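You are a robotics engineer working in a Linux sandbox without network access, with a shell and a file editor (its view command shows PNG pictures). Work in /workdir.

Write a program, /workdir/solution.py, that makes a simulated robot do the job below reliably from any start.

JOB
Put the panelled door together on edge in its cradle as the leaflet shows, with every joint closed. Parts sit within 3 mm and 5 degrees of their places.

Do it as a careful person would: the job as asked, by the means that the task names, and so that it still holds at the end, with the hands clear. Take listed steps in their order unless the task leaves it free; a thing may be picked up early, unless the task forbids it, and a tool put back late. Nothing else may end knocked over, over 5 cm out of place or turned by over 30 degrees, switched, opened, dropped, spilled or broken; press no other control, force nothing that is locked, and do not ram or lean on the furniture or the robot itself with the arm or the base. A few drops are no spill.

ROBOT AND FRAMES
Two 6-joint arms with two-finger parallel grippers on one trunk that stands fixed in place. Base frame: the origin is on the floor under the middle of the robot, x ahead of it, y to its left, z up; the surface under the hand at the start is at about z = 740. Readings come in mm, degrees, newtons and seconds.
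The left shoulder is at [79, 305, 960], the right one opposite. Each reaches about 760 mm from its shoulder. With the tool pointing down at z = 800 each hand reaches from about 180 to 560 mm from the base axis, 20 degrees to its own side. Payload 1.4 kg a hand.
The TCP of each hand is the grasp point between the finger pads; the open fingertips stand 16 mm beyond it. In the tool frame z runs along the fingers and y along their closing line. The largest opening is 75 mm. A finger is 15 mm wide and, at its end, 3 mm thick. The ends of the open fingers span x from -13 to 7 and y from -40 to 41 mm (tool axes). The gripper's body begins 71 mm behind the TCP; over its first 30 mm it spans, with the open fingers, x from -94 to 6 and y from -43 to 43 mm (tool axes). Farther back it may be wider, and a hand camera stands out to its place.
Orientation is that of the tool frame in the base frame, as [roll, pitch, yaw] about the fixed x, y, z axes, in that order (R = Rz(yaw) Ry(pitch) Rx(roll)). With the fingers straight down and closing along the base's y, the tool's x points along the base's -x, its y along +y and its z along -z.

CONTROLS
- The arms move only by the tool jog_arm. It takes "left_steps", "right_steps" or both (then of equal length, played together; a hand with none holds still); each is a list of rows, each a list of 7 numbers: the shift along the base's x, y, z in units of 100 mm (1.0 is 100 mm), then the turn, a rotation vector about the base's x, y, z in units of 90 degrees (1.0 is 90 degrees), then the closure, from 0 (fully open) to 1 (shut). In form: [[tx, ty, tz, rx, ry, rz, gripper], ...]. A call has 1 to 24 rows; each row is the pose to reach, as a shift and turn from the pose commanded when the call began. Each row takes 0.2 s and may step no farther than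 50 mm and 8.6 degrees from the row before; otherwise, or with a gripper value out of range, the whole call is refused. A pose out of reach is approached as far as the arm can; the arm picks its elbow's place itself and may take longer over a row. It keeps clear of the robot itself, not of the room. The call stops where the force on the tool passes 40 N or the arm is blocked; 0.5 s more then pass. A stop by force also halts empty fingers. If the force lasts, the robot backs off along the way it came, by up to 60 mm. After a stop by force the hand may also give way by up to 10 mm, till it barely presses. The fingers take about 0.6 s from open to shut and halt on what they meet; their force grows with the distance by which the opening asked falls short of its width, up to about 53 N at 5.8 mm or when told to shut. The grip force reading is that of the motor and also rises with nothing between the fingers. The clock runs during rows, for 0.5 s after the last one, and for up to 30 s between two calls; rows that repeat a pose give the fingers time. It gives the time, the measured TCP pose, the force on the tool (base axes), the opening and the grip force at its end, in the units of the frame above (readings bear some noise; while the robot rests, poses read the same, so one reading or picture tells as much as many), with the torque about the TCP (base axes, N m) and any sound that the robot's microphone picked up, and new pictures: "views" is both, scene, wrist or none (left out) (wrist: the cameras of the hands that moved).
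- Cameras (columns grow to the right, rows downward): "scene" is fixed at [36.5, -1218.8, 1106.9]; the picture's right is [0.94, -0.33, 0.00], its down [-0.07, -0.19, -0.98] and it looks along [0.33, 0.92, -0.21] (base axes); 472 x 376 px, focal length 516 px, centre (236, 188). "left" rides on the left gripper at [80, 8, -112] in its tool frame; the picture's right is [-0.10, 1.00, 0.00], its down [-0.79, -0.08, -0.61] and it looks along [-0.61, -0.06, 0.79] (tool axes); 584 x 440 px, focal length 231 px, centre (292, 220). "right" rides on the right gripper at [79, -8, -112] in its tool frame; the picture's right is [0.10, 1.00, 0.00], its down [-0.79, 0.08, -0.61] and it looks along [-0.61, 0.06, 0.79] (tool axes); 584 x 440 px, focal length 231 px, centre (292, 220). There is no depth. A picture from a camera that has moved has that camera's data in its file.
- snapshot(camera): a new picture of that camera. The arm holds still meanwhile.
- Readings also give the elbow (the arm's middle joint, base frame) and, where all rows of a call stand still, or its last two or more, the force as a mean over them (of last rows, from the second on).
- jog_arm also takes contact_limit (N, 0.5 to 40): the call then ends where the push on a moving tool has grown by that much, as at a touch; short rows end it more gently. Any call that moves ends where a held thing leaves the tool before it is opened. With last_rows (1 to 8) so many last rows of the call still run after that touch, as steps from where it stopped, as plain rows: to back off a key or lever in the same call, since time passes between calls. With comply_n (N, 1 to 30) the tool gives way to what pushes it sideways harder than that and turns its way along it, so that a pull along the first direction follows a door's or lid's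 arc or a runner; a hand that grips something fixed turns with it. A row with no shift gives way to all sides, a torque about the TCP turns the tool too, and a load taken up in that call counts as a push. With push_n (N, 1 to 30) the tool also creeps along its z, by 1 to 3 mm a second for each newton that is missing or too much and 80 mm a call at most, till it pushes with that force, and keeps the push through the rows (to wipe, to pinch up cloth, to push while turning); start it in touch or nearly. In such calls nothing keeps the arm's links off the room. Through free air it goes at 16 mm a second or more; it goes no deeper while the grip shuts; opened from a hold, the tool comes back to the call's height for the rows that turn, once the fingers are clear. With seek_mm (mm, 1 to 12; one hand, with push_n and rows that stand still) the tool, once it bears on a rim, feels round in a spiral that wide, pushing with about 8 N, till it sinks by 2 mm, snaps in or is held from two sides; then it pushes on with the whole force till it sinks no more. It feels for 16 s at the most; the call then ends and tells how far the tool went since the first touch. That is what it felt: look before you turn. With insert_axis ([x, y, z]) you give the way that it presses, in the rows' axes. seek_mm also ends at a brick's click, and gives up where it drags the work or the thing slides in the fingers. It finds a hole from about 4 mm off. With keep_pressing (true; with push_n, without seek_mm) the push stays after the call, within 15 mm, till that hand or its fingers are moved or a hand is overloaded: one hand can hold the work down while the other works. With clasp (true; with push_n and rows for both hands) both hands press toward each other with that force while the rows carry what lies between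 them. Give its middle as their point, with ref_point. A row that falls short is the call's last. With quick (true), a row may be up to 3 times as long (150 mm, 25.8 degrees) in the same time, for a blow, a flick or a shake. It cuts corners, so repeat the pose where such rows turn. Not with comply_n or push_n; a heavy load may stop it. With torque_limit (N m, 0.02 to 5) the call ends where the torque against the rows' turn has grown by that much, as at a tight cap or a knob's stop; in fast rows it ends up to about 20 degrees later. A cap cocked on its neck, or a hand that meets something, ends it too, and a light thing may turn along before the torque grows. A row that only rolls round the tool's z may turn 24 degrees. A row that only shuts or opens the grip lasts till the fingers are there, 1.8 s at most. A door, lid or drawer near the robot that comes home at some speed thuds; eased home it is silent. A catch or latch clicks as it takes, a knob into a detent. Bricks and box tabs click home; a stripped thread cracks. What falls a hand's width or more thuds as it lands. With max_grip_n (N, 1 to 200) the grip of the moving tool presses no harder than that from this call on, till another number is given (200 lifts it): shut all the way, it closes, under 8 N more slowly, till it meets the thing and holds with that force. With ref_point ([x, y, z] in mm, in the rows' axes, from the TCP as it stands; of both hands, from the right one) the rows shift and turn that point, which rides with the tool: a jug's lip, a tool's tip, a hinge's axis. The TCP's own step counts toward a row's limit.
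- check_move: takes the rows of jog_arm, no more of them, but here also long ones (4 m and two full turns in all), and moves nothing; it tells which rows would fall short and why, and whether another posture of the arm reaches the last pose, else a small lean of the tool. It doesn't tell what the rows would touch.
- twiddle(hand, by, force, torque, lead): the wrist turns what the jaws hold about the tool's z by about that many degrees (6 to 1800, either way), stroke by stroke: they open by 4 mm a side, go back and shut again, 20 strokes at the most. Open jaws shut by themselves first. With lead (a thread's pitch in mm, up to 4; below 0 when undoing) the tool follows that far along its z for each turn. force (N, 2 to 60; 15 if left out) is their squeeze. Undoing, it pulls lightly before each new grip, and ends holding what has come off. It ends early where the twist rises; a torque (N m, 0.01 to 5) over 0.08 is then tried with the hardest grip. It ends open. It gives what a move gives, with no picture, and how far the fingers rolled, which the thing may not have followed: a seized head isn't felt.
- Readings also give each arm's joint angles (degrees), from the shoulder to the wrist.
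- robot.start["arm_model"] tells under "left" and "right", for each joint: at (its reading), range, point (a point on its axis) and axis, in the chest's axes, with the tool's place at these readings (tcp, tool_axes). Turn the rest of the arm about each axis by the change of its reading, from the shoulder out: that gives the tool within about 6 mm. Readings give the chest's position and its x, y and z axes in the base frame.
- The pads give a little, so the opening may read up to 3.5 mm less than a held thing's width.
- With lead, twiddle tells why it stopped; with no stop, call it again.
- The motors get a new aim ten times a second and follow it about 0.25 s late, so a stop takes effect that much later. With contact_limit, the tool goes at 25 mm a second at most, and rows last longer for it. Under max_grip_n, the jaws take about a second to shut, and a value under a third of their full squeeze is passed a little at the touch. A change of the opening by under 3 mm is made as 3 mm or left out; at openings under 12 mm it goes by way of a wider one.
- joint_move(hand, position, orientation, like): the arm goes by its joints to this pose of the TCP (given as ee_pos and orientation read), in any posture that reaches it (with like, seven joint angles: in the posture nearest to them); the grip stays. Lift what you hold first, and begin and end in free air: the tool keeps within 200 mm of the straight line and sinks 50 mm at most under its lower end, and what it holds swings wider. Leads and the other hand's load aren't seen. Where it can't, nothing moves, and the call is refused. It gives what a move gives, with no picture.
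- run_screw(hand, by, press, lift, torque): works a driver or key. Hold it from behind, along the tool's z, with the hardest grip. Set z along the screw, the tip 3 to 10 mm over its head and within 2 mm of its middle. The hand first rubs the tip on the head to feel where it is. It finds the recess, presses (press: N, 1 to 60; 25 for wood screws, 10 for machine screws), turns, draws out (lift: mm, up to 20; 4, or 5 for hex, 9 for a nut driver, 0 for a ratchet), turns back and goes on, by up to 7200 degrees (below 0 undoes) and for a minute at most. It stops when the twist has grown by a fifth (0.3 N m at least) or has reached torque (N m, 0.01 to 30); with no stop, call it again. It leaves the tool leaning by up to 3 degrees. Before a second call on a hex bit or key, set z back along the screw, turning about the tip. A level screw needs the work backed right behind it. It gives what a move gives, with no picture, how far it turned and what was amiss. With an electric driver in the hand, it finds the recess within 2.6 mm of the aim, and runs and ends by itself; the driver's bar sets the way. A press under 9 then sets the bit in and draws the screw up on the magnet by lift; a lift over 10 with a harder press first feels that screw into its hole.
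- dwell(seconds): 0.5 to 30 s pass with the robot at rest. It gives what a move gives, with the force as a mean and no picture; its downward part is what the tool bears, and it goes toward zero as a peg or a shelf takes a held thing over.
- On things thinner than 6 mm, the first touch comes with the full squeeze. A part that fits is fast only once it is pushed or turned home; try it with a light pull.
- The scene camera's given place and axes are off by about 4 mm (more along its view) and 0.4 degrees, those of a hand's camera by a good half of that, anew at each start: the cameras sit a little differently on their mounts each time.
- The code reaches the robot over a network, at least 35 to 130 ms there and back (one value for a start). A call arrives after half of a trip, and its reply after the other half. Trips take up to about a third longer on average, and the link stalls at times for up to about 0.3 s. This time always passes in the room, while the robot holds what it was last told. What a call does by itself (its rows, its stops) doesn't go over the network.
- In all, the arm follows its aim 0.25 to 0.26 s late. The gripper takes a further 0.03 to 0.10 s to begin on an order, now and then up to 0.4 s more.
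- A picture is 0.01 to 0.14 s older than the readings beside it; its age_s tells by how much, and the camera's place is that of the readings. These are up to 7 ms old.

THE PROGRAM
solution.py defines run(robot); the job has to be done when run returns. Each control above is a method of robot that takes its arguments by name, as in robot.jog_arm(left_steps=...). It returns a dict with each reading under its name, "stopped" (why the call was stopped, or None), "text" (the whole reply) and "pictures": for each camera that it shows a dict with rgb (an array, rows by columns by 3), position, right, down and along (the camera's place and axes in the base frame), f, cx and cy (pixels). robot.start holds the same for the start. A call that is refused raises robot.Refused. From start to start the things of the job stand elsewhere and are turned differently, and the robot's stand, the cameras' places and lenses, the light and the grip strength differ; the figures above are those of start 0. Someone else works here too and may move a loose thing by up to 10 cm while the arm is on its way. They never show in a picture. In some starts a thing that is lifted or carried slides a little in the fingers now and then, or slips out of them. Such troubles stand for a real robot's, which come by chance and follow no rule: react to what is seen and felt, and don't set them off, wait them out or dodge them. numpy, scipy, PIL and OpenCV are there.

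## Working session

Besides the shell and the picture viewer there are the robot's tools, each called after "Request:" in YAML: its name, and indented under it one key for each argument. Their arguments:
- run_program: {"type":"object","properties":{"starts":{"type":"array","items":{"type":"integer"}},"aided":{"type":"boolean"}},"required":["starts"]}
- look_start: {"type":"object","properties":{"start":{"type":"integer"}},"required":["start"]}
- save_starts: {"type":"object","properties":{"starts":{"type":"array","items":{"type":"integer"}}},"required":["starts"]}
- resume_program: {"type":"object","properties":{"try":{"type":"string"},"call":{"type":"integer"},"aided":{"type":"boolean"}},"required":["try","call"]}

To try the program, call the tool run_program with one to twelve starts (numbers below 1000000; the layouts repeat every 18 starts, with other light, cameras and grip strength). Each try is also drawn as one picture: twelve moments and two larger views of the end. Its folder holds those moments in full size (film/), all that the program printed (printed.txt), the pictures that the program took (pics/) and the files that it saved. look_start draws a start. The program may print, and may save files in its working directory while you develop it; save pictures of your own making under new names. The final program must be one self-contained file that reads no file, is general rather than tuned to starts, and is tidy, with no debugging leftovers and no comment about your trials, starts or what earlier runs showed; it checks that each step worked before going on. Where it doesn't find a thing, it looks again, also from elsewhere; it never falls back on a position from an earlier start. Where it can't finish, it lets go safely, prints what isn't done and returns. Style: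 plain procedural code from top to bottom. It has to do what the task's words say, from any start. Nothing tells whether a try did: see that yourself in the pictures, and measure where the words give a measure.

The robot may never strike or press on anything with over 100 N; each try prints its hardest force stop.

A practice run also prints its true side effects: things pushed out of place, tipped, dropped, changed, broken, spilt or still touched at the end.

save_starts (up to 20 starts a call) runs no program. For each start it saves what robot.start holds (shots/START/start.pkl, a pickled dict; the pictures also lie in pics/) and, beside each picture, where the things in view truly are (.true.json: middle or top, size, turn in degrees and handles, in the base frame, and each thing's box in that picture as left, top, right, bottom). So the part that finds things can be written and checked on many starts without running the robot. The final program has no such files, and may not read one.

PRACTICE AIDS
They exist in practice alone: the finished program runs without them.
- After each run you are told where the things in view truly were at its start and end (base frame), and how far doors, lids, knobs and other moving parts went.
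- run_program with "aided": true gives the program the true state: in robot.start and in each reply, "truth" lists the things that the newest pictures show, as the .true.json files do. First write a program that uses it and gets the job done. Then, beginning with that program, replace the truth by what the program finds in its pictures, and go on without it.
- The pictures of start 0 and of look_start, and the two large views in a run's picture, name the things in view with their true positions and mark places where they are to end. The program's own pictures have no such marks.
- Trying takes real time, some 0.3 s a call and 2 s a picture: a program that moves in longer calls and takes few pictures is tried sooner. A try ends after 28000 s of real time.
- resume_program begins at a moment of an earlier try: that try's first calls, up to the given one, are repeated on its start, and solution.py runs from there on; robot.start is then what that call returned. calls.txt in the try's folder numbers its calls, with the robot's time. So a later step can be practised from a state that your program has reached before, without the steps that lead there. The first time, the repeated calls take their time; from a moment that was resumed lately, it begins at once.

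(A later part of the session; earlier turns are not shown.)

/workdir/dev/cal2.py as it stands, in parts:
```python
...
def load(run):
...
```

```bash
cd /workdir; cat src/d_move.py src/f_grasp.py
```

```text
# ---------------------------------------------------------------- keeping clear of things, and moving

FIXTURES = blocks([(180, 1100, -1100, 1100, 600, TABLE), (-150, 155, -460, 460, 600, 865), (-70, 70, -70, 70, 865, 1700)]
                  + [(5, 115, s * 245, s * 355, 865, 1090) for s in BOTH])
JOINT_WEIGHT = np.array([1.0, 1.0, 0.8, 0.6, 0.5, 0.3])


class Trouble(Exception):
    """A step that didn't work out."""


@cache
def hand_balls(width):
    """Balls (x, y, z, radius) that make up a gripper with this opening."""
    balls = [(x, y, -76, 15) for x in (-80, -55, -30, -6) for y in (-30, 0, 30)]
    balls += [(-44, 0, -105, 42), (-44, 0, -135, 36), (-44, 0, -166, 48), (88, 0, -123, 24), (50, 0, -123, 10)]
    for z in np.linspace(14, -68, 8):
        far = np.interp(z, (-58, 14), (-91, -11))
        for x in np.linspace(far, 5, int((5 - far) / 15) + 2):
            balls += [(x, s * (width / 2 + y), z, 2) for s in BOTH for y in (2, np.interp(z, (-58, 14), (25, 3)))]
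    return np.array(balls, float)


def part_balls(name, T):
    model = MODELS[KINDS[name]]
    sizes = np.ceil((model["high"][0] - model["low"][0]) / 14).astype(int) + 1
    grid = np.meshgrid(*map(np.linspace, model["low"][0], model["high"][0], np.where(sizes > 3, sizes, 2)))
    tips = np.vstack([model["low"], model["high"]])
    points = apply(T, np.vstack([np.stack(grid, -1).reshape(-1, 3), tips]))
    return np.c_[points, np.zeros(len(points))]


def as_boxes(bodies):
    frames = np.concatenate([inv(T @ pose(None, (m["low"] + m["high"]) / 2)) for m, T in bodies])
    return frames.astype(np.float32), np.concatenate([(m["high"] - m["low"]) / 2 for m, _ in bodies]).astype(np.float32)


def obstacles(S, hand=None, skip=None):
    """Boxes to keep clear of: the room, the things, and for a given hand the other arm."""
    names = [name for name in S.things if name != skip and S.things[name].hand in (None, OTHER.get(hand))]
    bodies = [(FIXTURES, pose())] + [(MODELS[KINDS[name]], where(S, name)) for name in names]
    return as_boxes(bodies + (arm_bodies(S, OTHER[hand]) if hand else []))


def box_distances(boxes, points):
    frames, halves = boxes
    local = (points.astype(np.float32) @ frames[:, :3, :3].reshape(-1, 3).T).reshape(points.shape[:-1] + (-1, 3))
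    out = np.abs(local + frames[:, :3, 3]) - halves
    x, y, z = np.moveaxis(np.maximum(out, 0), -1, 0)
    return np.sqrt(x * x + y * y + z * z) + np.minimum(np.maximum(np.maximum(out[..., 0], out[..., 1]), out[..., 2]), 0)


def gap(balls, T, boxes):
    return (box_distances(boxes, apply(T, balls[:, :3])).min(-1) - balls[:, 3]).min(-1)


def clearance(S, hand, Q, balls, boxes):
    """How near the arm, with these balls on its tool, comes to the boxes in each posture."""
    points, _, T = chain(hand, bent(S, hand, np.atleast_2d(Q)))
    links = [points[:, 2] + s * (points[:, 3] - points[:, 2]) for s in (0, 0.25, 0.5, 0.75, 1)]
    centres = apply(foot_pose(S, hand)[0], np.concatenate([apply(T, balls[:, :3]), np.stack(links, 1)], 1))
    radii = np.r_[balls[:, 3], 55, 45, 45, 45, 52]
    near = box_distances(boxes, centres[:, np.r_[0:len(balls):7, -5:0]]).min((0, 1)) < 170
    near[0] = True
    return (box_distances((boxes[0][near], boxes[1][near]), centres).min(-1) - radii).min(-1)


def carried_balls(S, hand):
    arm = S.arms[hand]
    if arm.holds is None:
        return hand_balls(round(arm.width))
    return np.vstack([hand_balls(round(arm.width)), part_balls(arm.holds, inv(hand_pose(S, hand)) @ where(S, arm.holds))])


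def steps_between(hand, a, b, shift, turn):
    """Postures on the joints' straight way from a to b, which move the tool by no more than shift and turn each."""
    T = fk(hand, np.linspace(a, b, 13))
    step = max(np.linalg.norm(np.diff(T[:, :3, 3], axis=0), axis=1).max() / shift,
               np.linalg.norm(turn_of(T[1:] @ inv(T[:-1])), axis=1).max() / turn)
    return np.linspace(a, b, int(12 * step) + 2)[1:]


def route(S, hand, goal):
    """Postures that lead from the present one to the goal through free air."""
    start, balls, boxes = S.arms[hand].q, carried_balls(S, hand), obstacles(S, hand)
    ends = np.array([start, goal])
    room = clearance(S, hand, ends, balls, boxes)

    def free(a, b):
        Q = steps_between(hand, a, b, 16, 4)
        away = np.linalg.norm((Q[:, None] - ends) * JOINT_WEIGHT, axis=-1)
        return np.all(clearance(S, hand, Q, balls, boxes) > np.minimum(room - 2 + 1.2 * away, 24).min(1))

    if free(start, goal):
        return [goal]
    rng = np.random.default_rng(1)
    moves = [(-back, 0, up) for back in (0, 60, 120) for up in (0, 40, 90, 150, 220)][1:]
    lifted = [solve(S, hand, shifted(T, np.array(moves))) for T in fk(hand, bent(S, hand, ends))]
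    spread = start + rng.random((240, 1)) * (goal - start) + rng.normal(size=(240, 6)) * 22 * rng.random((240, 1)) ** 0.5
    nodes = np.vstack(lifted + [spread])
    nodes = nodes[leeway(nodes) > 3]
    nodes = np.vstack([ends, nodes[np.concatenate([clearance(S, hand, Q, balls, boxes) for Q in np.array_split(nodes, 8)]) > 28]])
    cost = np.linalg.norm((nodes[:, None] - nodes) * JOINT_WEIGHT, axis=-1) ** 1.1 + 8
    checked = set()
    for _ in range(250):
        length, after = dijkstra(cost, indices=1, return_predecessors=True)
        if length[0] > 1e5:
            break
        path = [0]
        while path[-1] != 1:
            path.append(after[path[-1]])
        blocked = next(((a, b) for a, b in zip(path, path[1:])
                        if (a, b) not in checked and not (free(nodes[a], nodes[b]) and not checked.add((a, b)))), None)
        if blocked is None:
            return nodes[path[1:]]
        cost[blocked] = cost[blocked[::-1]] = 1e6
    raise Trouble(f"no free way for the {hand} hand")


# ---------------------------------------------------------------- choosing grasps

FLIPS = [pose(rot(180 * axis)) for axis in (0 * EZ, EZ, EY, EX)]
SAME_LOOK = {"bottom stile": FLIPS[:2], "top stile": FLIPS[:2], "rail": FLIPS[::2], "muntin": FLIPS, "panel": FLIPS}
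GRIP_WIDTH = {"bottom stile": 20, "top stile": 20, "rail": 36, "muntin": 32, "panel": 11}
DEPTH = {"bottom stile": 22, "top stile": 18, "rail": 18, "muntin": 18, "panel": 144}
HANDOVER_COST = 3.0


def backed(T, distance):
    return T @ pose(None, (0, 0, -distance))


@cache
def grasp_list(kind):
    """Tool poses in a part's frame, and how little each is liked."""
    if kind == "panel":
        found = [(tool((0, y, z), yaw, tilt), abs(y) / 40 + (54 - z) / 30 + abs(tilt - 20) / 80)
                 for yaw in (90, -90) for tilt in range(-90, 101, 10) for y in range(-32, 33, 16) for z in (54, 38, 15)]
    elif kind in ("rail", "muntin"):
        found = [(pose(rot(yaw * EZ)) @ tool((7 - np.dot((11, 16), rot(tilt * EZ)[:2, 0]), 0, z), 0, tilt),
                  abs(z + 15) / 30 + abs(tilt - 68) / 20)
                 for yaw in (0, 180) for tilt in range(45, 101, 5) for z in range(-45, 58, 14)]
    else:
        found = [(tool((0, y, z), yaw, tilt), abs(y) / 25 + abs(tilt) / 25 + z / 20)
                 for yaw in (90, -90) for tilt in range(-30, 81, 5) for y in range(-108, 109, 18) for z in (3, 10)]
    G, dislike = np.array([G for G, _ in found]), np.array([cost for _, cost in found])
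    fits = gap(hand_balls(GRIP_WIDTH[kind] + 12), G, as_boxes([(MODELS[kind], pose())])) > 3
    return G[fits], dislike[fits]


def awkward(S, hand, T):
    """A cost for each run of tool poses that grows near the joints' limits; infinite beyond them."""
    room = leeway(solve(S, hand, T)).min(-1)
    return np.where(room > 2, np.maximum(18 - room, 0) ** 2 / 50, np.inf)


def pick_poses(T):
    return np.stack([T, backed(T, 22), backed(T, 45), shifted(T, 30 * EZ)], -3)


def takings(S, name, hand, T, boxes):
    """The cost of each grasp under each flip of a part at T, and a test of whether the hand has room for it."""
    kind = KINDS[name]
    G, dislike = grasp_list(kind)
    poses = pick_poses(T @ np.array(SAME_LOOK[kind])[:, None] @ G)

    @cache
    def has_room(flip, k):
        Q = solve(S, hand, poses[flip, k, :3])
        return np.all(clearance(S, hand, Q, hand_balls(GRIP_WIDTH[kind] + 18), boxes) > (0.5, 3, 6))

    return awkward(S, hand, poses), has_room


def puttings(S, name, hand, goal):
    """The cost of each grasp at the goal, and how far over its seat each has to let go (None: no room at all)."""
    kind = KINDS[name]
    G, dislike = grasp_list(kind)
    boxes, balls = obstacles(S, skip=name), hand_balls(GRIP_WIDTH[kind] + 10)

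    @cache
    def height(k):
        for up in ((0, 12, 24, 36, 48, 60, 72) if kind == "panel" else (0,)):
            Q = solve(S, hand, shifted(goal @ G[k], np.linspace(up, DEPTH[kind], 5)[:, None] * EZ))
            if leeway(Q).min() > 2 and clearance(S, hand, Q, balls, boxes).min() > 5:
                return up
        return None

    poses = np.stack([shifted(goal @ G, up * EZ) for up in (DEPTH[kind] / 3, DEPTH[kind] + 10)], 1)
    return dislike + awkward(S, hand, poses), height


def cheapest(cost, test, count):
    """Indices of the lowest costs that pass the test."""
    order = (np.unravel_index(k, cost.shape) for k in np.argsort(cost, None)[:min(500, np.isfinite(cost).sum())])
    return list(islice((index for index in order if test(*index)), count))


def plan_direct(S, name, hand, goal):
    """The best grasp that takes a part straight to its goal."""
    kind = KINDS[name]
    G = grasp_list(kind)[0]
    take_cost, has_room = takings(S, name, hand, where(S, name), obstacles(S))
    put_cost, height = puttings(S, name, hand, goal)
    return [SimpleNamespace(cost=take_cost[flip, k] + put_cost[k] + height(k) / 25, taker=hand, putter=hand, goal=goal,
                            take=SAME_LOOK[kind][flip] @ G[k], flip=SAME_LOOK[kind][flip], put=G[k], height=height(k))
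            for flip, k in cheapest(take_cost + put_cost, lambda flip, k: height(k) is not None and has_room(flip, k), 12)]


@cache
def meeting_places():
    points = np.random.default_rng(0).uniform((230, -120, 950), (470, 120, 1270), (5000, 3))
    return pose(Rot.random(len(points), random_state=0).as_matrix(), points)


def plan_handover(S, name, taker, goal, held=None):
    """The best grasps and place to pass a part from the hand that takes it to the other, which puts it in."""
    kind, putter, places = KINDS[name], OTHER[taker], meeting_places()
    G, dislike = grasp_list(kind)
    flips = SAME_LOOK[kind]
    takes = [(0.0, held)]
    if held is None:
        take_cost, has_room = takings(S, name, taker, where(S, name), obstacles(S))
        takes = [(take_cost[flip, k] + dislike[k] / 4, flips[flip] @ G[k]) for flip, k in cheapest(take_cost, has_room, 120)]
        takes = takes[::len(takes) // 45 + 1]
    put_cost, height = puttings(S, name, putter, goal)
    puts = sorted((put_cost[k] + height(k) / 25, k) for k, in cheapest(put_cost, lambda k: height(k) is not None, 60))
    puts = [(cost, flip, k) for cost, k in puts[:100 // len(flips)] for flip in flips]
    if not takes or not puts:
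        return []

    def strained(hand, T):
        room = np.minimum(leeway(ik(hand, places @ T)), leeway(ik(hand, places @ backed(T, 60))))
        return np.where(room > 9, np.maximum(32 - room, 0) ** 2 / 250, np.inf)

    second = np.array([flip @ G[k] for _, flip, k in puts])
    giving = np.array([cost + strained(taker, T) + (places[:, 2, 3] - 950) / 300 for cost, T in takes])
    getting = np.array([put[0] + strained(putter, T) for put, T in zip(puts, second)])
    balls, body = hand_balls(GRIP_WIDTH[kind] + 18), gripper_body(GRIP_WIDTH[kind] + 18)
    apart = np.array([gap(balls, second, as_boxes([(body, T)])) for _, T in takes])
    place = np.array([(costs + getting).argmin(1) for costs in giving])
    cost = np.take_along_axis(giving, place, 1) + getting[np.arange(len(puts)), place]
    cost += np.where(apart > 6, np.maximum(22 - apart, 0) / 8, np.inf)
    boxes = obstacles(S, skip=name)

    def has_space(i, j):
        Q, R = (solve(S, hand, np.array([backed(places[place[i, j]] @ T, d) for d in (0, 30, 60)]))
                for hand, T in ((taker, takes[i][1]), (putter, second[j])))
        return (min(leeway(Q).min(), leeway(R).min()) > 5
                and clearance(S, taker, Q, np.vstack([balls, part_balls(name, inv(takes[i][1]))]), boxes).min() > 30
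                and clearance(S, putter, R, balls, boxes).min() > 30
                and clearance(S, putter, R, balls, as_boxes(arm_bodies(S, taker, Q[0])[1:])).min() > 30
                and clearance(S, taker, Q, balls, as_boxes(arm_bodies(S, putter, R[0])[1:])).min() > 30)

    return [SimpleNamespace(cost=cost[i, j] + HANDOVER_COST, taker=taker, putter=putter, goal=goal, take=takes[i][1],
                            flip=puts[j][1], put=G[puts[j][2]], height=height(puts[j][2]), place=places[place[i, j]])
            for i, j in cheapest(cost, has_space, 1)]


def plan_part(S, name, goal):
    plans = [plan for hand in HANDS for plan in plan_direct(S, name, hand, goal)]
    if min((plan.cost for plan in plans), default=np.inf) > HANDOVER_COST + 1:
        plans += [plan for hand in HANDS for plan in plan_handover(S, name, hand, goal)]
    return min(plans, key=lambda plan: plan.cost, default=None)
```

```bash
cd /workdir; for f in dev/base.py dev/lay.py dev/t2.py dev/t3.py dev/watch.py dev/mock0.py dev/ex4.py dev/sheet.py; do echo "=== $f"; cat $f; done; cat shots/0/pics/*scene.true.json | head -60; ls shots/0 shots/0/pics
```

```text
=== dev/base.py
import pickle,json,sys,time,glob,os
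sys.path.insert(0,'/workdir/dev');from sheet import sheet
from lay import CR,things
for _f in sorted(glob.glob('/workdir/src/*.py')): exec(compile(open(_f).read(),_f,'exec'))
np.set_printoptions(precision=2,suppress=True,linewidth=200)
def truth_world(s,ts=None):
    W={'cradle':pose(None,(*CR[s%18],740))};n={'rail':0,'panel':0};A=rot(-90*EZ)
    for t in ts or things(s%18):
        R=rot(t['yaw']*EZ);c=t['centre']
        if t['name']=='ash stile': W['top stile' if t['tilt']>90 else 'bottom stile']=pose(R@A,c)
        if t['name']=='ash muntin': W['muntin']=pose(R@rot(90*EX)@A,c)
        if t['name']=='ash rail':
            T=pose(R@rot(90*EX)@A,c)
            if T[1,1]<0: T=T@pose(rot(180*EZ))
            W[('first','second')[n['rail']]+' rail']=T;n['rail']+=1
        if t['name']=='walnut panel': W[('first','second')[n['panel']]+' panel']=pose(R@A,c);n['panel']+=1
    if 'second panel' in W:
        a,b=W['first panel'],W['second panel'];W['holder']=pose(a[:3,:3],(*(a[:2,3]+b[:2,3])/2,740))
    return W
def overlay(S,view,names=None,s=2,gam=.8):
    C=camera_state(S,view)[0];order=list(S.things)
    ed=visible_edges(view,scene_from(S,view,C),[order.index(n) for n in names or order],4)
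    im=cv2.resize((255*(view['rgb']/255)**gam).astype('u1'),None,fx=s,fy=s,interpolation=cv2.INTER_CUBIC)
    if len(ed['uv']):
        pl,st=edge_profiles(view,ed,4);q=nearest_edges(pl,st,.9)[1][:,(pl.shape[1]-1)//2]
        for uv,k in zip(ed['uv'],q): cv2.circle(im,tuple(np.round(((uv+.5)*s-.5)*16).astype(int)),12,(0,255,255) if k>.3 else (255,0,0),-1,cv2.LINE_AA,4)
    return np.ascontiguousarray(im[::-1,::-1])
=== dev/lay.py
import json,glob
CR=[(470,-30),(370,70),(470,70),(470,-30),(420,170),(470,170),(470,120),(520,170),(520,170),(420,-30),(470,20),(520,-30),(470,20),(370,-30),(470,70),(420,120),(420,120),(370,120)]
def things(s):
    o={}
    for f in sorted(glob.glob(f'/workdir/shots/{s}/pics/000_*.true.json')):
        for a in json.load(open(f))['things']: o[(a['name'],*a['centre'])]=a
    return list(o.values())
if __name__=='__main__':
  for s in range(18):
    t=things(s)
    print(s,CR[s],' '.join(f"{a['name'].split()[-1][:3]}{'B' if a['tilt']==180 else ''}({a['centre'][0]:.0f},{a['centre'][1]:.0f},{a['yaw']:.0f})" for a in t if  a['name'] in('panel holder','walnut panel') or 'leaflet' in a['name']))
=== dev/t2.py
exec(open('/workdir/dev/base.py').read())
ims=[]
for s in range(18):
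    st=pickle.load(open(f'shots/{s}/start.pkl','rb'));W=truth_world(s)
    for h in HANDS:
        S=new_state(SimpleNamespace(start=st));take_readings(S,st)
        for n,T in W.items(): define(S,n,T,(12,12,.1,.1,.1,.5) if n=='cradle' else (.5,.5,.2,.2,.2,.4))
        v=make_view(st,h);t=time.time();C0=camera_state(S,v)[0]
        S.x,S.P,q=fit(S,v,[n for n in W if n!='cradle']);t=time.time()-t
        S.x,S.P,q2=fit(S,v,['cradle']);C=camera_state(S,v)[0]
        print(s,h,f'{t:.2f}s',C[:3,3]-C0[:3,3],turn_of(C@inv(C0)),' '.join(f'{k[:3]}{k[-3:]}:{a}/{b:.2f}' for k,(a,b) in {**q,**q2}.items()),where(S,'cradle')[:2,3])
        if s in(0,5,12): ims.append(overlay(S,v,s=1.1))
sheet(ims,3,'dev/s.png')
=== dev/t3.py
exec(open('/workdir/dev/base.py').read())
def world(s):
    st=pickle.load(open(f'/workdir/shots/{s}/start.pkl','rb'));W=truth_world(s)
    S=new_state(SimpleNamespace(start=st));take_readings(S,st)
    for n,T in W.items(): define(S,n,T,(.5,.5,.2,.2,.2,.4))
    A=apply(W['bottom stile'],[(0,140,0),(0,-140,0)])
    x=max(CR[s][0]+280,*[p[0]+40 for p in A if abs(p[1]-CR[s][1]-40)<230],0)
    define(S,'leaflet',pose(rot(30*EY),(x,CR[s][1]+60,740)),(1,1,.2,.2,.2,.4))
    return S
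TURN={9:(-16,0),10:(16,0),11:(20,0),14:(-22,30),3:(-8,0)}
def desc(o):
    if not o: return '----NONE----'
    T=o.goal@o.put;z=T[:3,2]
    return f"{o.taker[0]}{o.putter[0] if o.putter!=o.taker else ''} c{o.cost:.1f} p{o.put[1,3]:.0f},{o.put[2,3]:.0f} dir{np.degrees(np.arctan2(z[1],z[0])):.0f}/{np.degrees(np.arccos(-z[2])):.0f}{'u' if T[2,0]>.01 else ''} h{o.height}"+(f' z{o.place[2,3]:.0f}' if o.putter!=o.taker else '')
if __name__=='__main__':
  for s in range(18):
    S=world(s);c=where(S,'cradle');o=[];t=time.time()
    def do(n,goal,ns=None):
        b=[plan_part(S,m,goal) for m in ns or [n]];o.append(n[:3]+n[-3:]+': '+' / '.join(map(desc,b)));define(S,n,goal,.1)
    do('bottom stile',c@pose(None,(0,0,30)))
    do('first rail',c@pose(None,(0,122,117)))
    do('second rail',c@pose(rot(180*EZ),(0,-122,117)))
    do('muntin',c@pose(None,(0,0,117)))
    if s in TURN:
        p=where(S,'holder')[:3,3]
        for n in('first panel','second panel','holder'): define(S,n,shifted(turned(where(S,n),TURN[s][0]*EZ,p),-TURN[s][1]*EX),.1)
    do('first panel',c@pose(None,(0,60,117)))
    do('second panel',c@pose(None,(0,-60,117)))
    do('top stile',c@pose(None,(0,0,204)))
    print(s,CR[s],f'{time.time()-t:.1f}s',' | '.join(o),flush=True)
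=== dev/watch.py
import os as _os, threading as _th, time as _time, sys as _sys, signal as _sig
class _Timeout(BaseException): pass
def _watchdog(limit):
    def f():
        t0=_time.monotonic()
        e=_th.Event()
        while _time.monotonic()-t0<limit+40: e.wait(2)
        print('WATCHDOG kill',flush=True); _os._exit(3)
    _th.Thread(target=f,daemon=True).start()
    def g(*a): raise _Timeout()
    try:
        _sig.signal(_sig.SIGALRM,g); _sig.alarm(int(limit))
    except Exception as e: print('no alarm',e)
=== dev/mock0.py
import sys,pickle,importlib.util,os
sys.path.insert(0,'/workdir/src')
from a_kin import *
class Robot:
    class Refused(Exception): pass
    def __init__(s,n):
        s.start=pickle.load(open(f'/workdir/shots/{n}/start.pkl','rb'))
        s.T={h:read_pose(s.start,h) for h in HANDS};s.n=0;s.pics=0
    def reply(s):
        r=dict(s.start);r['pictures']={}
        for h in HANDS:
            q=ik(h,s.T[h]);r[h+'_joint angles']=[q[0],q[1],0,*q[2:]];r[h+'_ee_pos']=list(s.T[h][:3,3]);r[h+'_orientation']=list(Rot.from_matrix(s.T[h][:3,:3]).as_euler('xyz',degrees=True))
        return r
    def jog_arm(s,left_steps=None,right_steps=None,views='none',**k):
        s.n+=1;s.pics+=views!='none'
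        for h,rows in (('left',left_steps),('right',right_steps)):
            if rows is None: continue
            assert 1<=len(rows)<=24
            A=s.T[h];P=A
            for r in rows:
                r=np.array(r);B=pose(rot(r[3:6]*90)@A[:3,:3],A[:3,3]+r[:3]*100)
                assert np.linalg.norm(B[:3,3]-P[:3,3])<=50 and np.linalg.norm(turn_of(B@inv(P)))<=8.6
                P=B
            s.T[h]=P
        return s.reply()
    def dwell(s,seconds): return s.reply()
    def snapshot(s,camera): return s.reply()
    def check_move(s,**k): return s.reply()
os.chdir('/tmp')
sp=importlib.util.spec_from_file_location('sol','/workdir/solution.py');m=importlib.util.module_from_spec(sp);sp.loader.exec_module(m)
r=Robot(int(sys.argv[1]));m.run(r);print('calls',r.n,'pics',r.pics)
=== dev/ex4.py
import pickle
def run(robot):
    _watchdog(400)
    out=open('out.txt','w');np.set_printoptions(precision=2,suppress=True,linewidth=200)
    P=lambda *a:print(*a,file=out,flush=True)
    h='left';r=robot.start;LOG=[]
    D=np.array([.35,1.0,.8,.8,.7,.75])
    q=lambda r:ik(h,read_pose(r,h))
    S={'qc':q(r)}
    def rows(Q,hold=2,**k):
        A=fk(h,S['qc']);R=[[*((B[:3,3]-A[:3,3])/100),*(turn_of(B@inv(A))/90),1] for B in [fk(h,q) for q in Q]]
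        r=robot.jog_arm(left_steps=R+[R[-1]]*hold,**k);S['qc']=Q[-1];r['qc']=Q[-1];LOG.append(r)
        if r['stopped']: P('stopped',r['stopped'])
        return r
    def line(q1,n,**k): return rows([S['qc']+(q1-S['qc'])*s for s in np.linspace(0,1,n+1)[1:]],**k)
    q1=ik(h,tool((380,120,900),0,40));line(q1,18)
    for name,back,n in(('fast',1.5,1),('mid',1.5,4),('slow',1.0,10),('long',3,5)):
        s=np.array([1,1,-1,1,-1,1]);E=[]
        for k in range(6):
            a=q1-s*(D+back);b=q1+s*D;c=q1+s*(D-back)
            r=rows([a,a,a]+[c+(b-c)*t for t in np.linspace(0,1,n+1)],hold=2)
            E.append(q(r)-q1)
        E=np.array(E);P(name,E.mean(0),'std',E.std(0))
    for name,back,n in(('fast+release',1.5,1),('mid+release',1.5,4)):
        E=[]
        for k in range(6):
            a=q1-s*(D+back);b=q1+s*D;c=q1+s*(D-back)
            r=rows([a,a,a]+[c+(b-c)*t for t in np.linspace(0,1,n+1)]+[b,b,q1],hold=2)
            E.append(q(r)-q1)
        E=np.array(E);P(name,E.mean(0),'std',E.std(0))
    # stiffness
    for tilt in(0,45):
        T=tool((330,120,790),-20,tilt);r=line(ik(h,T),12)
        r=line(ik(h,shifted(T,-40*EZ)),8)
        for dz in (50,60,70,80,90,80,70,60,50):
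            r=line(ik(h,shifted(T,-dz*EZ)),2,hold=4)
            P(tilt,dz,r[h+'_ee_pos'],r[h+'_orientation'],S['qc']-q(r),r[h+'_mean force'],r[h+'_torque'])
            if r['stopped']: break
        line(ik(h,shifted(T,30*EZ)),8)
    pickle.dump(LOG,open('log.pkl','wb'))
=== dev/sheet.py
import sys,pickle,numpy as np,cv2
from PIL import Image
def sheet(ims,cols,path,scale=1):
    h=max(i.shape[0] for i in ims); w=max(i.shape[1] for i in ims)
    rows=(len(ims)+cols-1)//cols
    S=np.zeros((rows*h,cols*w,3),np.uint8)
    for k,i in enumerate(ims):
        S[(k//cols)*h:(k//cols)*h+i.shape[0],(k%cols)*w:(k%cols)*w+i.shape[1]]=i
    if scale!=1: S=cv2.resize(S,None,fx=scale,fy=scale,interpolation=cv2.INTER_AREA if scale<1 else cv2.INTER_CUBIC)
    Image.fromarray(S).save(path)
if __name__=='__main__':
    L=pickle.load(open(sys.argv[1]+'/log.pkl','rb'))
    idx=[int(a) for a in sys.argv[2].split(',')]
    ims=[]
    for i in idx:
        for c,p in L[i][1]['pictures'].items():
            im=p['rgb'] if c=='scene' else p['rgb'][::-1,::-1]
            im=np.ascontiguousarray(im); cv2.putText(im,str(i),(5,20),0,.7,(255,255,0),2); ims.append(im)
    sheet(ims,int(sys.argv[3]) if len(sys.argv)>3 else 3,'/workdir/dev/s.png',float(sys.argv[4]) if len(sys.argv)>4 else 1)
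{"time_s": 0.0, "things": [{"name": "ash stile", "centre": [597.0, 9.0, 758.0], "size": [280.0, 20.0, 36.0], "yaw": -73.0, "tilt": 0, "foot_top_z": [740.0, 776.0], "box": [247, 194, 323, 228]}, {"name": "ash stile", "centre": [494.0, 339.0, 758.0], "size": [280.0, 20.0, 36.0], "yaw": 25.0, "tilt": 180, "foot_top_z": [740.0, 776.0], "box": [174, 177, 243, 201]}, {"name": "ash rail", "centre": [347.0, -213.0, 750.0], "size": [36.0, 20.0, 174.0], "yaw": -106.0, "tilt": 90, "foot_top_z": [740.0, 760.0], "box": [177, 240, 259, 255]}, {"name": "ash rail", "centre": [339.0, -420.0, 750.0], "size": [36.0, 20.0, 174.0], "yaw": -97.0, "tilt": 90, "foot_top_z": [740.0, 760.0], "box": [199, 272, 297, 296]}, {"name": "ash muntin", "centre": [338.0, -339.0, 750.0], "size": [32.0, 20.0, 174.0], "yaw": -79.0, "tilt": 90, "foot_top_z": [740.0, 760.0], "box": [191, 255, 273, 283]}, {"name": "walnut panel", "centre": [544.0, -334.0, 823.0], "size": [100.0, 11.0, 150.0], "yaw": -123.0, "tilt": 0, "foot_top_z": [748.0, 898.0], "box": [324, 180, 334, 257]}, {"name": "walnut panel", "centre": [588.0, -363.0, 823.0], "size": [100.0, 11.0, 150.0], "yaw": -123.0, "tilt": 0, "foot_top_z": [748.0, 898.0], "box": [351, 181, 360, 259]}, {"name": "model drawer", "centre": [326.0, 595.0, 760.0], "size": [61.0, 82.0, 41.0], "yaw": -87.0, "tilt": 0, "foot_top_z": [740.0, 781.0], "box": [133, 170, 158, 184]}, {"name": "model drawer", "centre": [439.0, 595.0, 760.0], "size": [61.0, 82.0, 41.0], "yaw": -90.0, "tilt": 0, "foot_top_z": [740.0, 781.0], "box": [164, 168, 189, 182]}, {"name": "model drawer", "centre": [552.0, 595.0, 760.0], "size": [61.0, 82.0, 41.0], "yaw": -93.0, "tilt": 0, "foot_top_z": [740.0, 781.0], "box": [195, 166, 218, 180]}, {"name": "striped model door", "centre": [331.0, 725.0, 793.0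], "size": [98.0, 12.0, 89.0], "yaw": -90.0, "tilt": 0, "foot_top_z": [748.0, 837.0], "box": [138, 149, 144, 171]}, {"name": "striped model door", "centre": [369.0, 725.0, 793.0], "size": [98.0, 12.0, 89.0], "yaw": -90.0, "tilt": 0, "foot_top_z": [748.0, 837.0], "box": [148, 148, 154, 170]}, {"name": "panel holder", "centre": [566.0, -348.0, 752.0], "size": [130.0, 96.0, 25.0], "yaw": -123.0, "tilt": 0, "foot_top_z": [740.0, 765.0], "box": [313, 238, 365, 274]}, {"name": "narrow model backboard", "centre": [411.0, 725.0, 793.0], "size": [68.0, 4.0, 89.0], "yaw": -90.0, "tilt": 0, "foot_top_z": [748.0, 837.0], "box": [158, 148, 163, 170]}, {"name": "narrow model backboard", "centre": [449.0, 725.0, 793.0], "size": [68.0, 4.0, 89.0], "yaw": -90.0, "tilt": 0, "foot_top_z": [748.0, 837.0], "box": [168, 148, 173, 169]}, {"name": "back holder", "centre": [430.0, 725.0, 753.0], "size": [116.0, 218.0, 26.0], "yaw": -90.0, "tilt": 0, "foot_top_z": [740.0, 766.0], "box": [135, 164, 196, 178]}]}shots/0:
pics
start.pkl

shots/0/pics:
000_left.json
000_left.png
000_left.true.json
000_right.json
000_right.png
000_right.true.json
000_scene.json
000_scene.png
000_scene.true.json
```

View /workdir/start0/pics/000_scene.png

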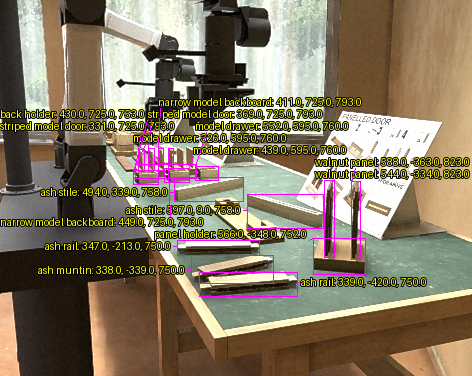

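View /workdir/dev/ov0.png

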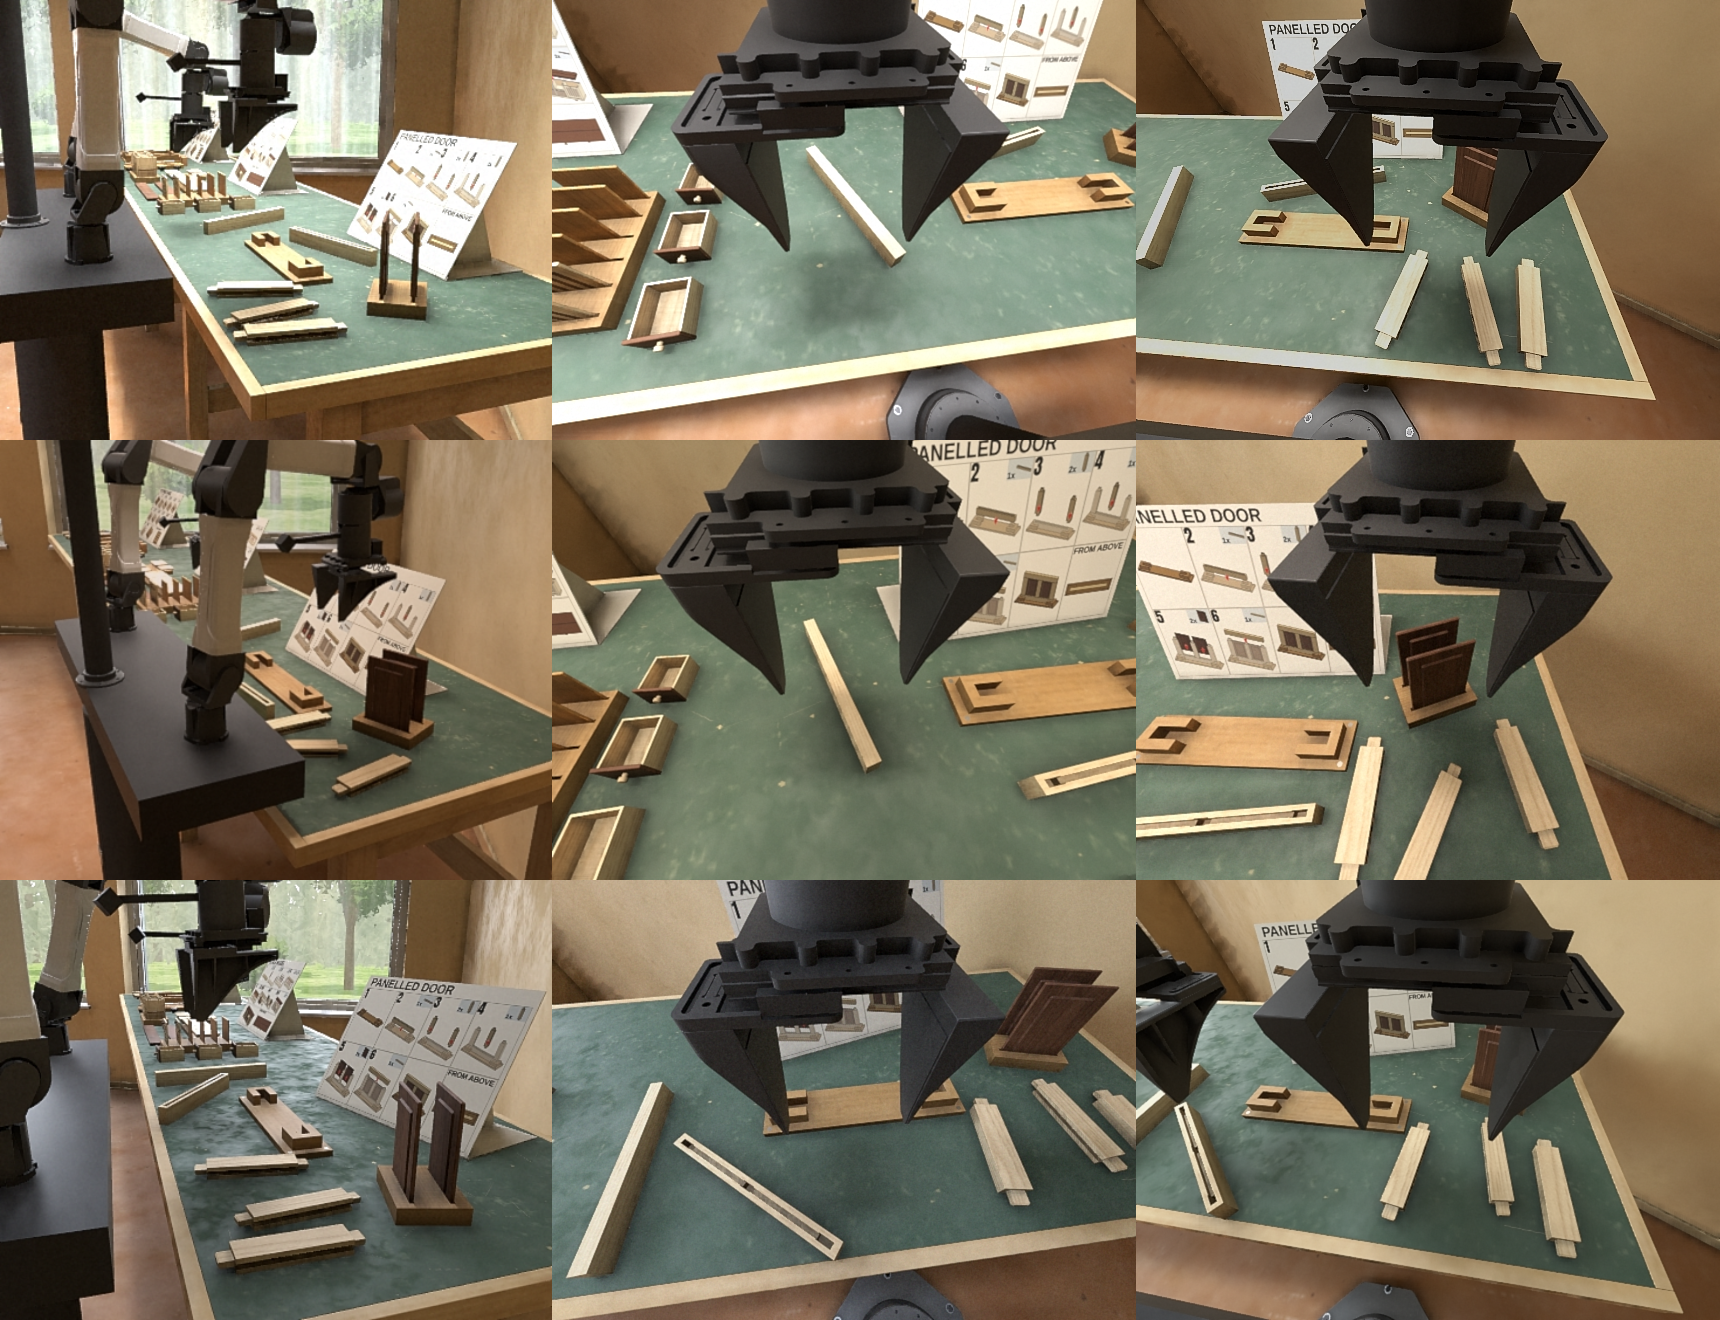

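```bash
cd /workdir; python3 -c "
import pickle
L=pickle.load(open('runs/007_start0/log.pkl','rb'))
print(L[3]['text']); print(L[3].keys())
for i,r in enumerate(L):
    if r['stopped']: print(i,r['text']); print(L[i+1]['text'])
"; cat runs/007_start0/out.txt; cat runs/007_start0/calls.txt | tail -8; ls runs/007_start0; cat runs/007_start0/printed.txt
```

```text
t: 10.4
left_ee_pos: [378.8, 121.9, 896.7]
left_orientation: [180.0, 39.7, -179.8]
left_force: [-3.6, 3.8, -1.0]
left_mean force: [-3.22, 3.98, -1.16]
left_torque: [0.01, -0.12, -0.03]
left_width: 0.0
left_finger_force: 39.8
left_joint angles: [35.9, 3.4, 0.0, 126.0, 16.7, 112.1, 29.3]
left_elbow: [89.2, 278.8, 1224.0]
right_ee_pos: [291.7, -265.7, 1026.0]
right_orientation: [179.5, 0.2, -179.7]
right_force: [-0.1, 0.3, -0.9]
right_mean force: [0.35, -0.09, -0.41]
right_torque: [0.01, 0.02, 0.0]
right_width: 75.0
right_finger_force: 0.0
right_joint angles: [6.8, 1.8, 0.0, 92.3, 85.7, 89.5, 6.5]
right_elbow: [88.1, -297.0, 1224.2]
left joints allow a turn about the tool's z of: [150.0, -90.0]
chest position: [0.1, 0.1, 960.0]
chest axes: [[1.0, 0.0, 0.0], [0.0, 1.0, 0.0], [0.0, 0.0, 1.0]]
dict_keys(['stopped', 'text', 't', 'left_ee_pos', 'left_orientation', 'left_force', 'left_mean force', 'left_torque', 'left_width', 'left_finger_force', 'left_joint angles', 'left_elbow', 'right_ee_pos', 'right_orientation', 'right_force', 'right_mean force', 'right_torque', 'right_width', 'right_finger_force', 'right_joint angles', 'right_elbow', "left joints allow a turn about the tool's z of", 'chest position', 'chest axes', 'pictures', 'qc'])
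51 t: 136.2
left_ee_pos: [331.7, 118.6, 765.4]
left_orientation: [179.3, 47.6, 159.2]
left_force: [-17.2, 6.2, 28.5]
left_torque: [0.22, 0.35, 0.01]
left_width: 0.0
left_finger_force: 0.0
left_joint angles: [39.3, 21.8, 0.0, 156.7, -44.5, 104.2, 12.7]
left_elbow: [151.0, 224.9, 1204.9]
right_ee_pos: [291.8, -265.6, 1026.1]
right_orientation: [179.5, 0.2, -179.7]
right_force: [0.2, -0.2, 0.1]
right_torque: [-0.01, -0.04, -0.02]
right_width: 75.0
right_finger_force: 0.1
right_joint angles: [6.9, 1.8, 0.0, 92.3, 85.7, 89.5, 6.5]
right_elbow: [88.1, -297.0, 1224.2]
left joints allow a turn about the tool's z of: [100.0, -110.0]
chest position: [-0.5, -0.0, 959.9]
chest axes: [[1.0, 0.0001, 0.0007], [-0.0001, 1.0, 0.0], [-0.0007, 0.0, 1.0]]
stops so far: 1, the hardest at 51 N
stopped in row 3 (left hand): the force on the tool passed its limit at 51 N (the readings are from after the stop); the commanded pose is now the measured one
t: 138.7
left_ee_pos: [327.7, 122.9, 838.4]
left_orientation: [178.7, 46.4, 158.8]
left_force: [-1.2, -0.3, -3.9]
left_mean force: [-0.73, 0.18, -3.53]
left_torque: [0.0, -0.08, -0.02]
left_width: 0.0
left_finger_force: 0.1
left_joint angles: [39.1, -1.5, 0.0, 152.9, -16.1, 104.1, 12.6]
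left_elbow: [70.0, 292.1, 1223.9]
right_ee_pos: [291.8, -265.6, 1026.1]
right_orientation: [179.5, 0.2, -179.7]
right_force: [0.5, 0.3, -0.1]
right_mean force: [-0.15, -0.39, 0.01]
right_torque: [-0.01, -0.04, -0.04]
right_width: 75.0
right_finger_force: 0.0
right_joint angles: [6.9, 1.8, 0.0, 92.3, 85.7, 89.5, 6.5]
right_elbow: [88.1, -297.0, 1224.2]
left joints allow a turn about the tool's z of: [140.0, -110.0]
chest position: [-0.0, 0.0, 960.0]
chest axes: [[1.0, 0.0, 0.0], [0.0, 1.0, 0.0], [0.0, 0.0, 1.0]]
stops so far: 1, the hardest at 51 N
fast [ 0.05  0.17  0.44 -0.17  0.08  0.17] std [0.15 0.13 0.12 0.16 0.15 0.17]
mid [ 0.03  0.19  0.39 -0.23 -0.01 -0.01] std [0.02 0.13 0.14 0.11 0.11 0.06]
slow [ 0.11  0.17  0.39 -0.15  0.09  0.25] std [0.1  0.14 0.18 0.18 0.14 0.17]
long [0.1  0.17 0.16 0.11 0.08 0.33] std [0.13 0.03 0.08 0.2  0.08 0.09]
fast+release [-0.1   0.1   0.36 -0.1   0.17 -0.06] std [0.07 0.25 0.23 0.17 0.07 0.08]
mid+release [-0.04 -0.02  0.49 -0.16  0.17 -0.02] std [0.17 0.08 0.12 0.16 0.06 0.17]
0 50 [334.8, 116.5, 755.0] [179.5, 1.2, 160.3] [-0.36  2.19  0.81 -1.94 -0.75 -0.66] [-0.8, -0.11, 7.71] [0.06, -0.02, 0.06]
0 60 [334.5, 116.7, 754.2] [179.5, 1.2, 160.3] [-0.36  3.71  0.81 -3.46 -0.75 -0.66] [-2.58, 1.27, 13.58] [0.02, -0.1, 0.05]
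0 70 [334.7, 116.6, 753.2] [179.5, 0.8, 160.2] [-0.33  4.85  1.38 -5.56 -0.66 -0.53] [-3.7, 1.89, 20.32] [0.02, -0.16, 0.1]
0 80 [334.7, 116.2, 752.4] [179.5, 0.5, 160.2] [-0.35  6.14  1.75 -7.51 -0.6  -0.55] [-3.34, 1.97, 26.09] [0.07, -0.08, 0.12]
0 90 [334.8, 116.3, 751.2] [179.6, -0.3, 160.2] [ -0.21   7.06   2.55 -10.    -0.33  -0.41] [-3.18, 1.78, 31.48] [0.09, -0.12, 0.09]
0 80 [335.1, 116.2, 752.5] [179.7, -0.3, 160.2] [-0.16  5.51  2.78 -8.65 -0.23 -0.36] [0.61, -0.44, 26.58] [0.14, -0.01, 0.06]
0 70 [335.2, 116.4, 753.2] [179.7, -0.2, 160.2] [-0.13  4.03  2.71 -7.   -0.25 -0.33] [1.63, -1.57, 20.55] [0.12, 0.03, 0.06]
0 60 [335.2, 116.8, 754.3] [179.8, 0.2, 160.2] [-0.08  2.92  2.12 -4.88 -0.24 -0.28] [2.96, -2.1, 15.35] [0.08, 0.04, 0.01]
0 50 [335.1, 116.6, 755.1] [179.9, 0.4, 160.2] [-0.09  1.62  1.74 -2.99 -0.18 -0.29] [3.44, -2.54, 10.2] [0.08, -0.01, 0.04]
stopped stopped in row 3 (left hand): the force on the tool passed its limit at 51 N (the readings are from after the stop); the commanded pose is now the measured one
45 50 [331.7, 118.6, 765.4] [179.3, 47.6, 159.2] [-0.69  7.06 -1.65 -2.94 -1.19  0.64] None [0.22, 0.35, 0.01]
46 123.2 s jog_arm
47 125.0 s jog_arm
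48 126.7 s jog_arm
49 129.3 s jog_arm
50 132.7 s jog_arm
51 135.2 s jog_arm
52 136.2 s jog_arm
53 138.7 s jog_arm
calls.txt
film
film.png
log.pkl
out.txt
pics
printed.txt
solution.py
```

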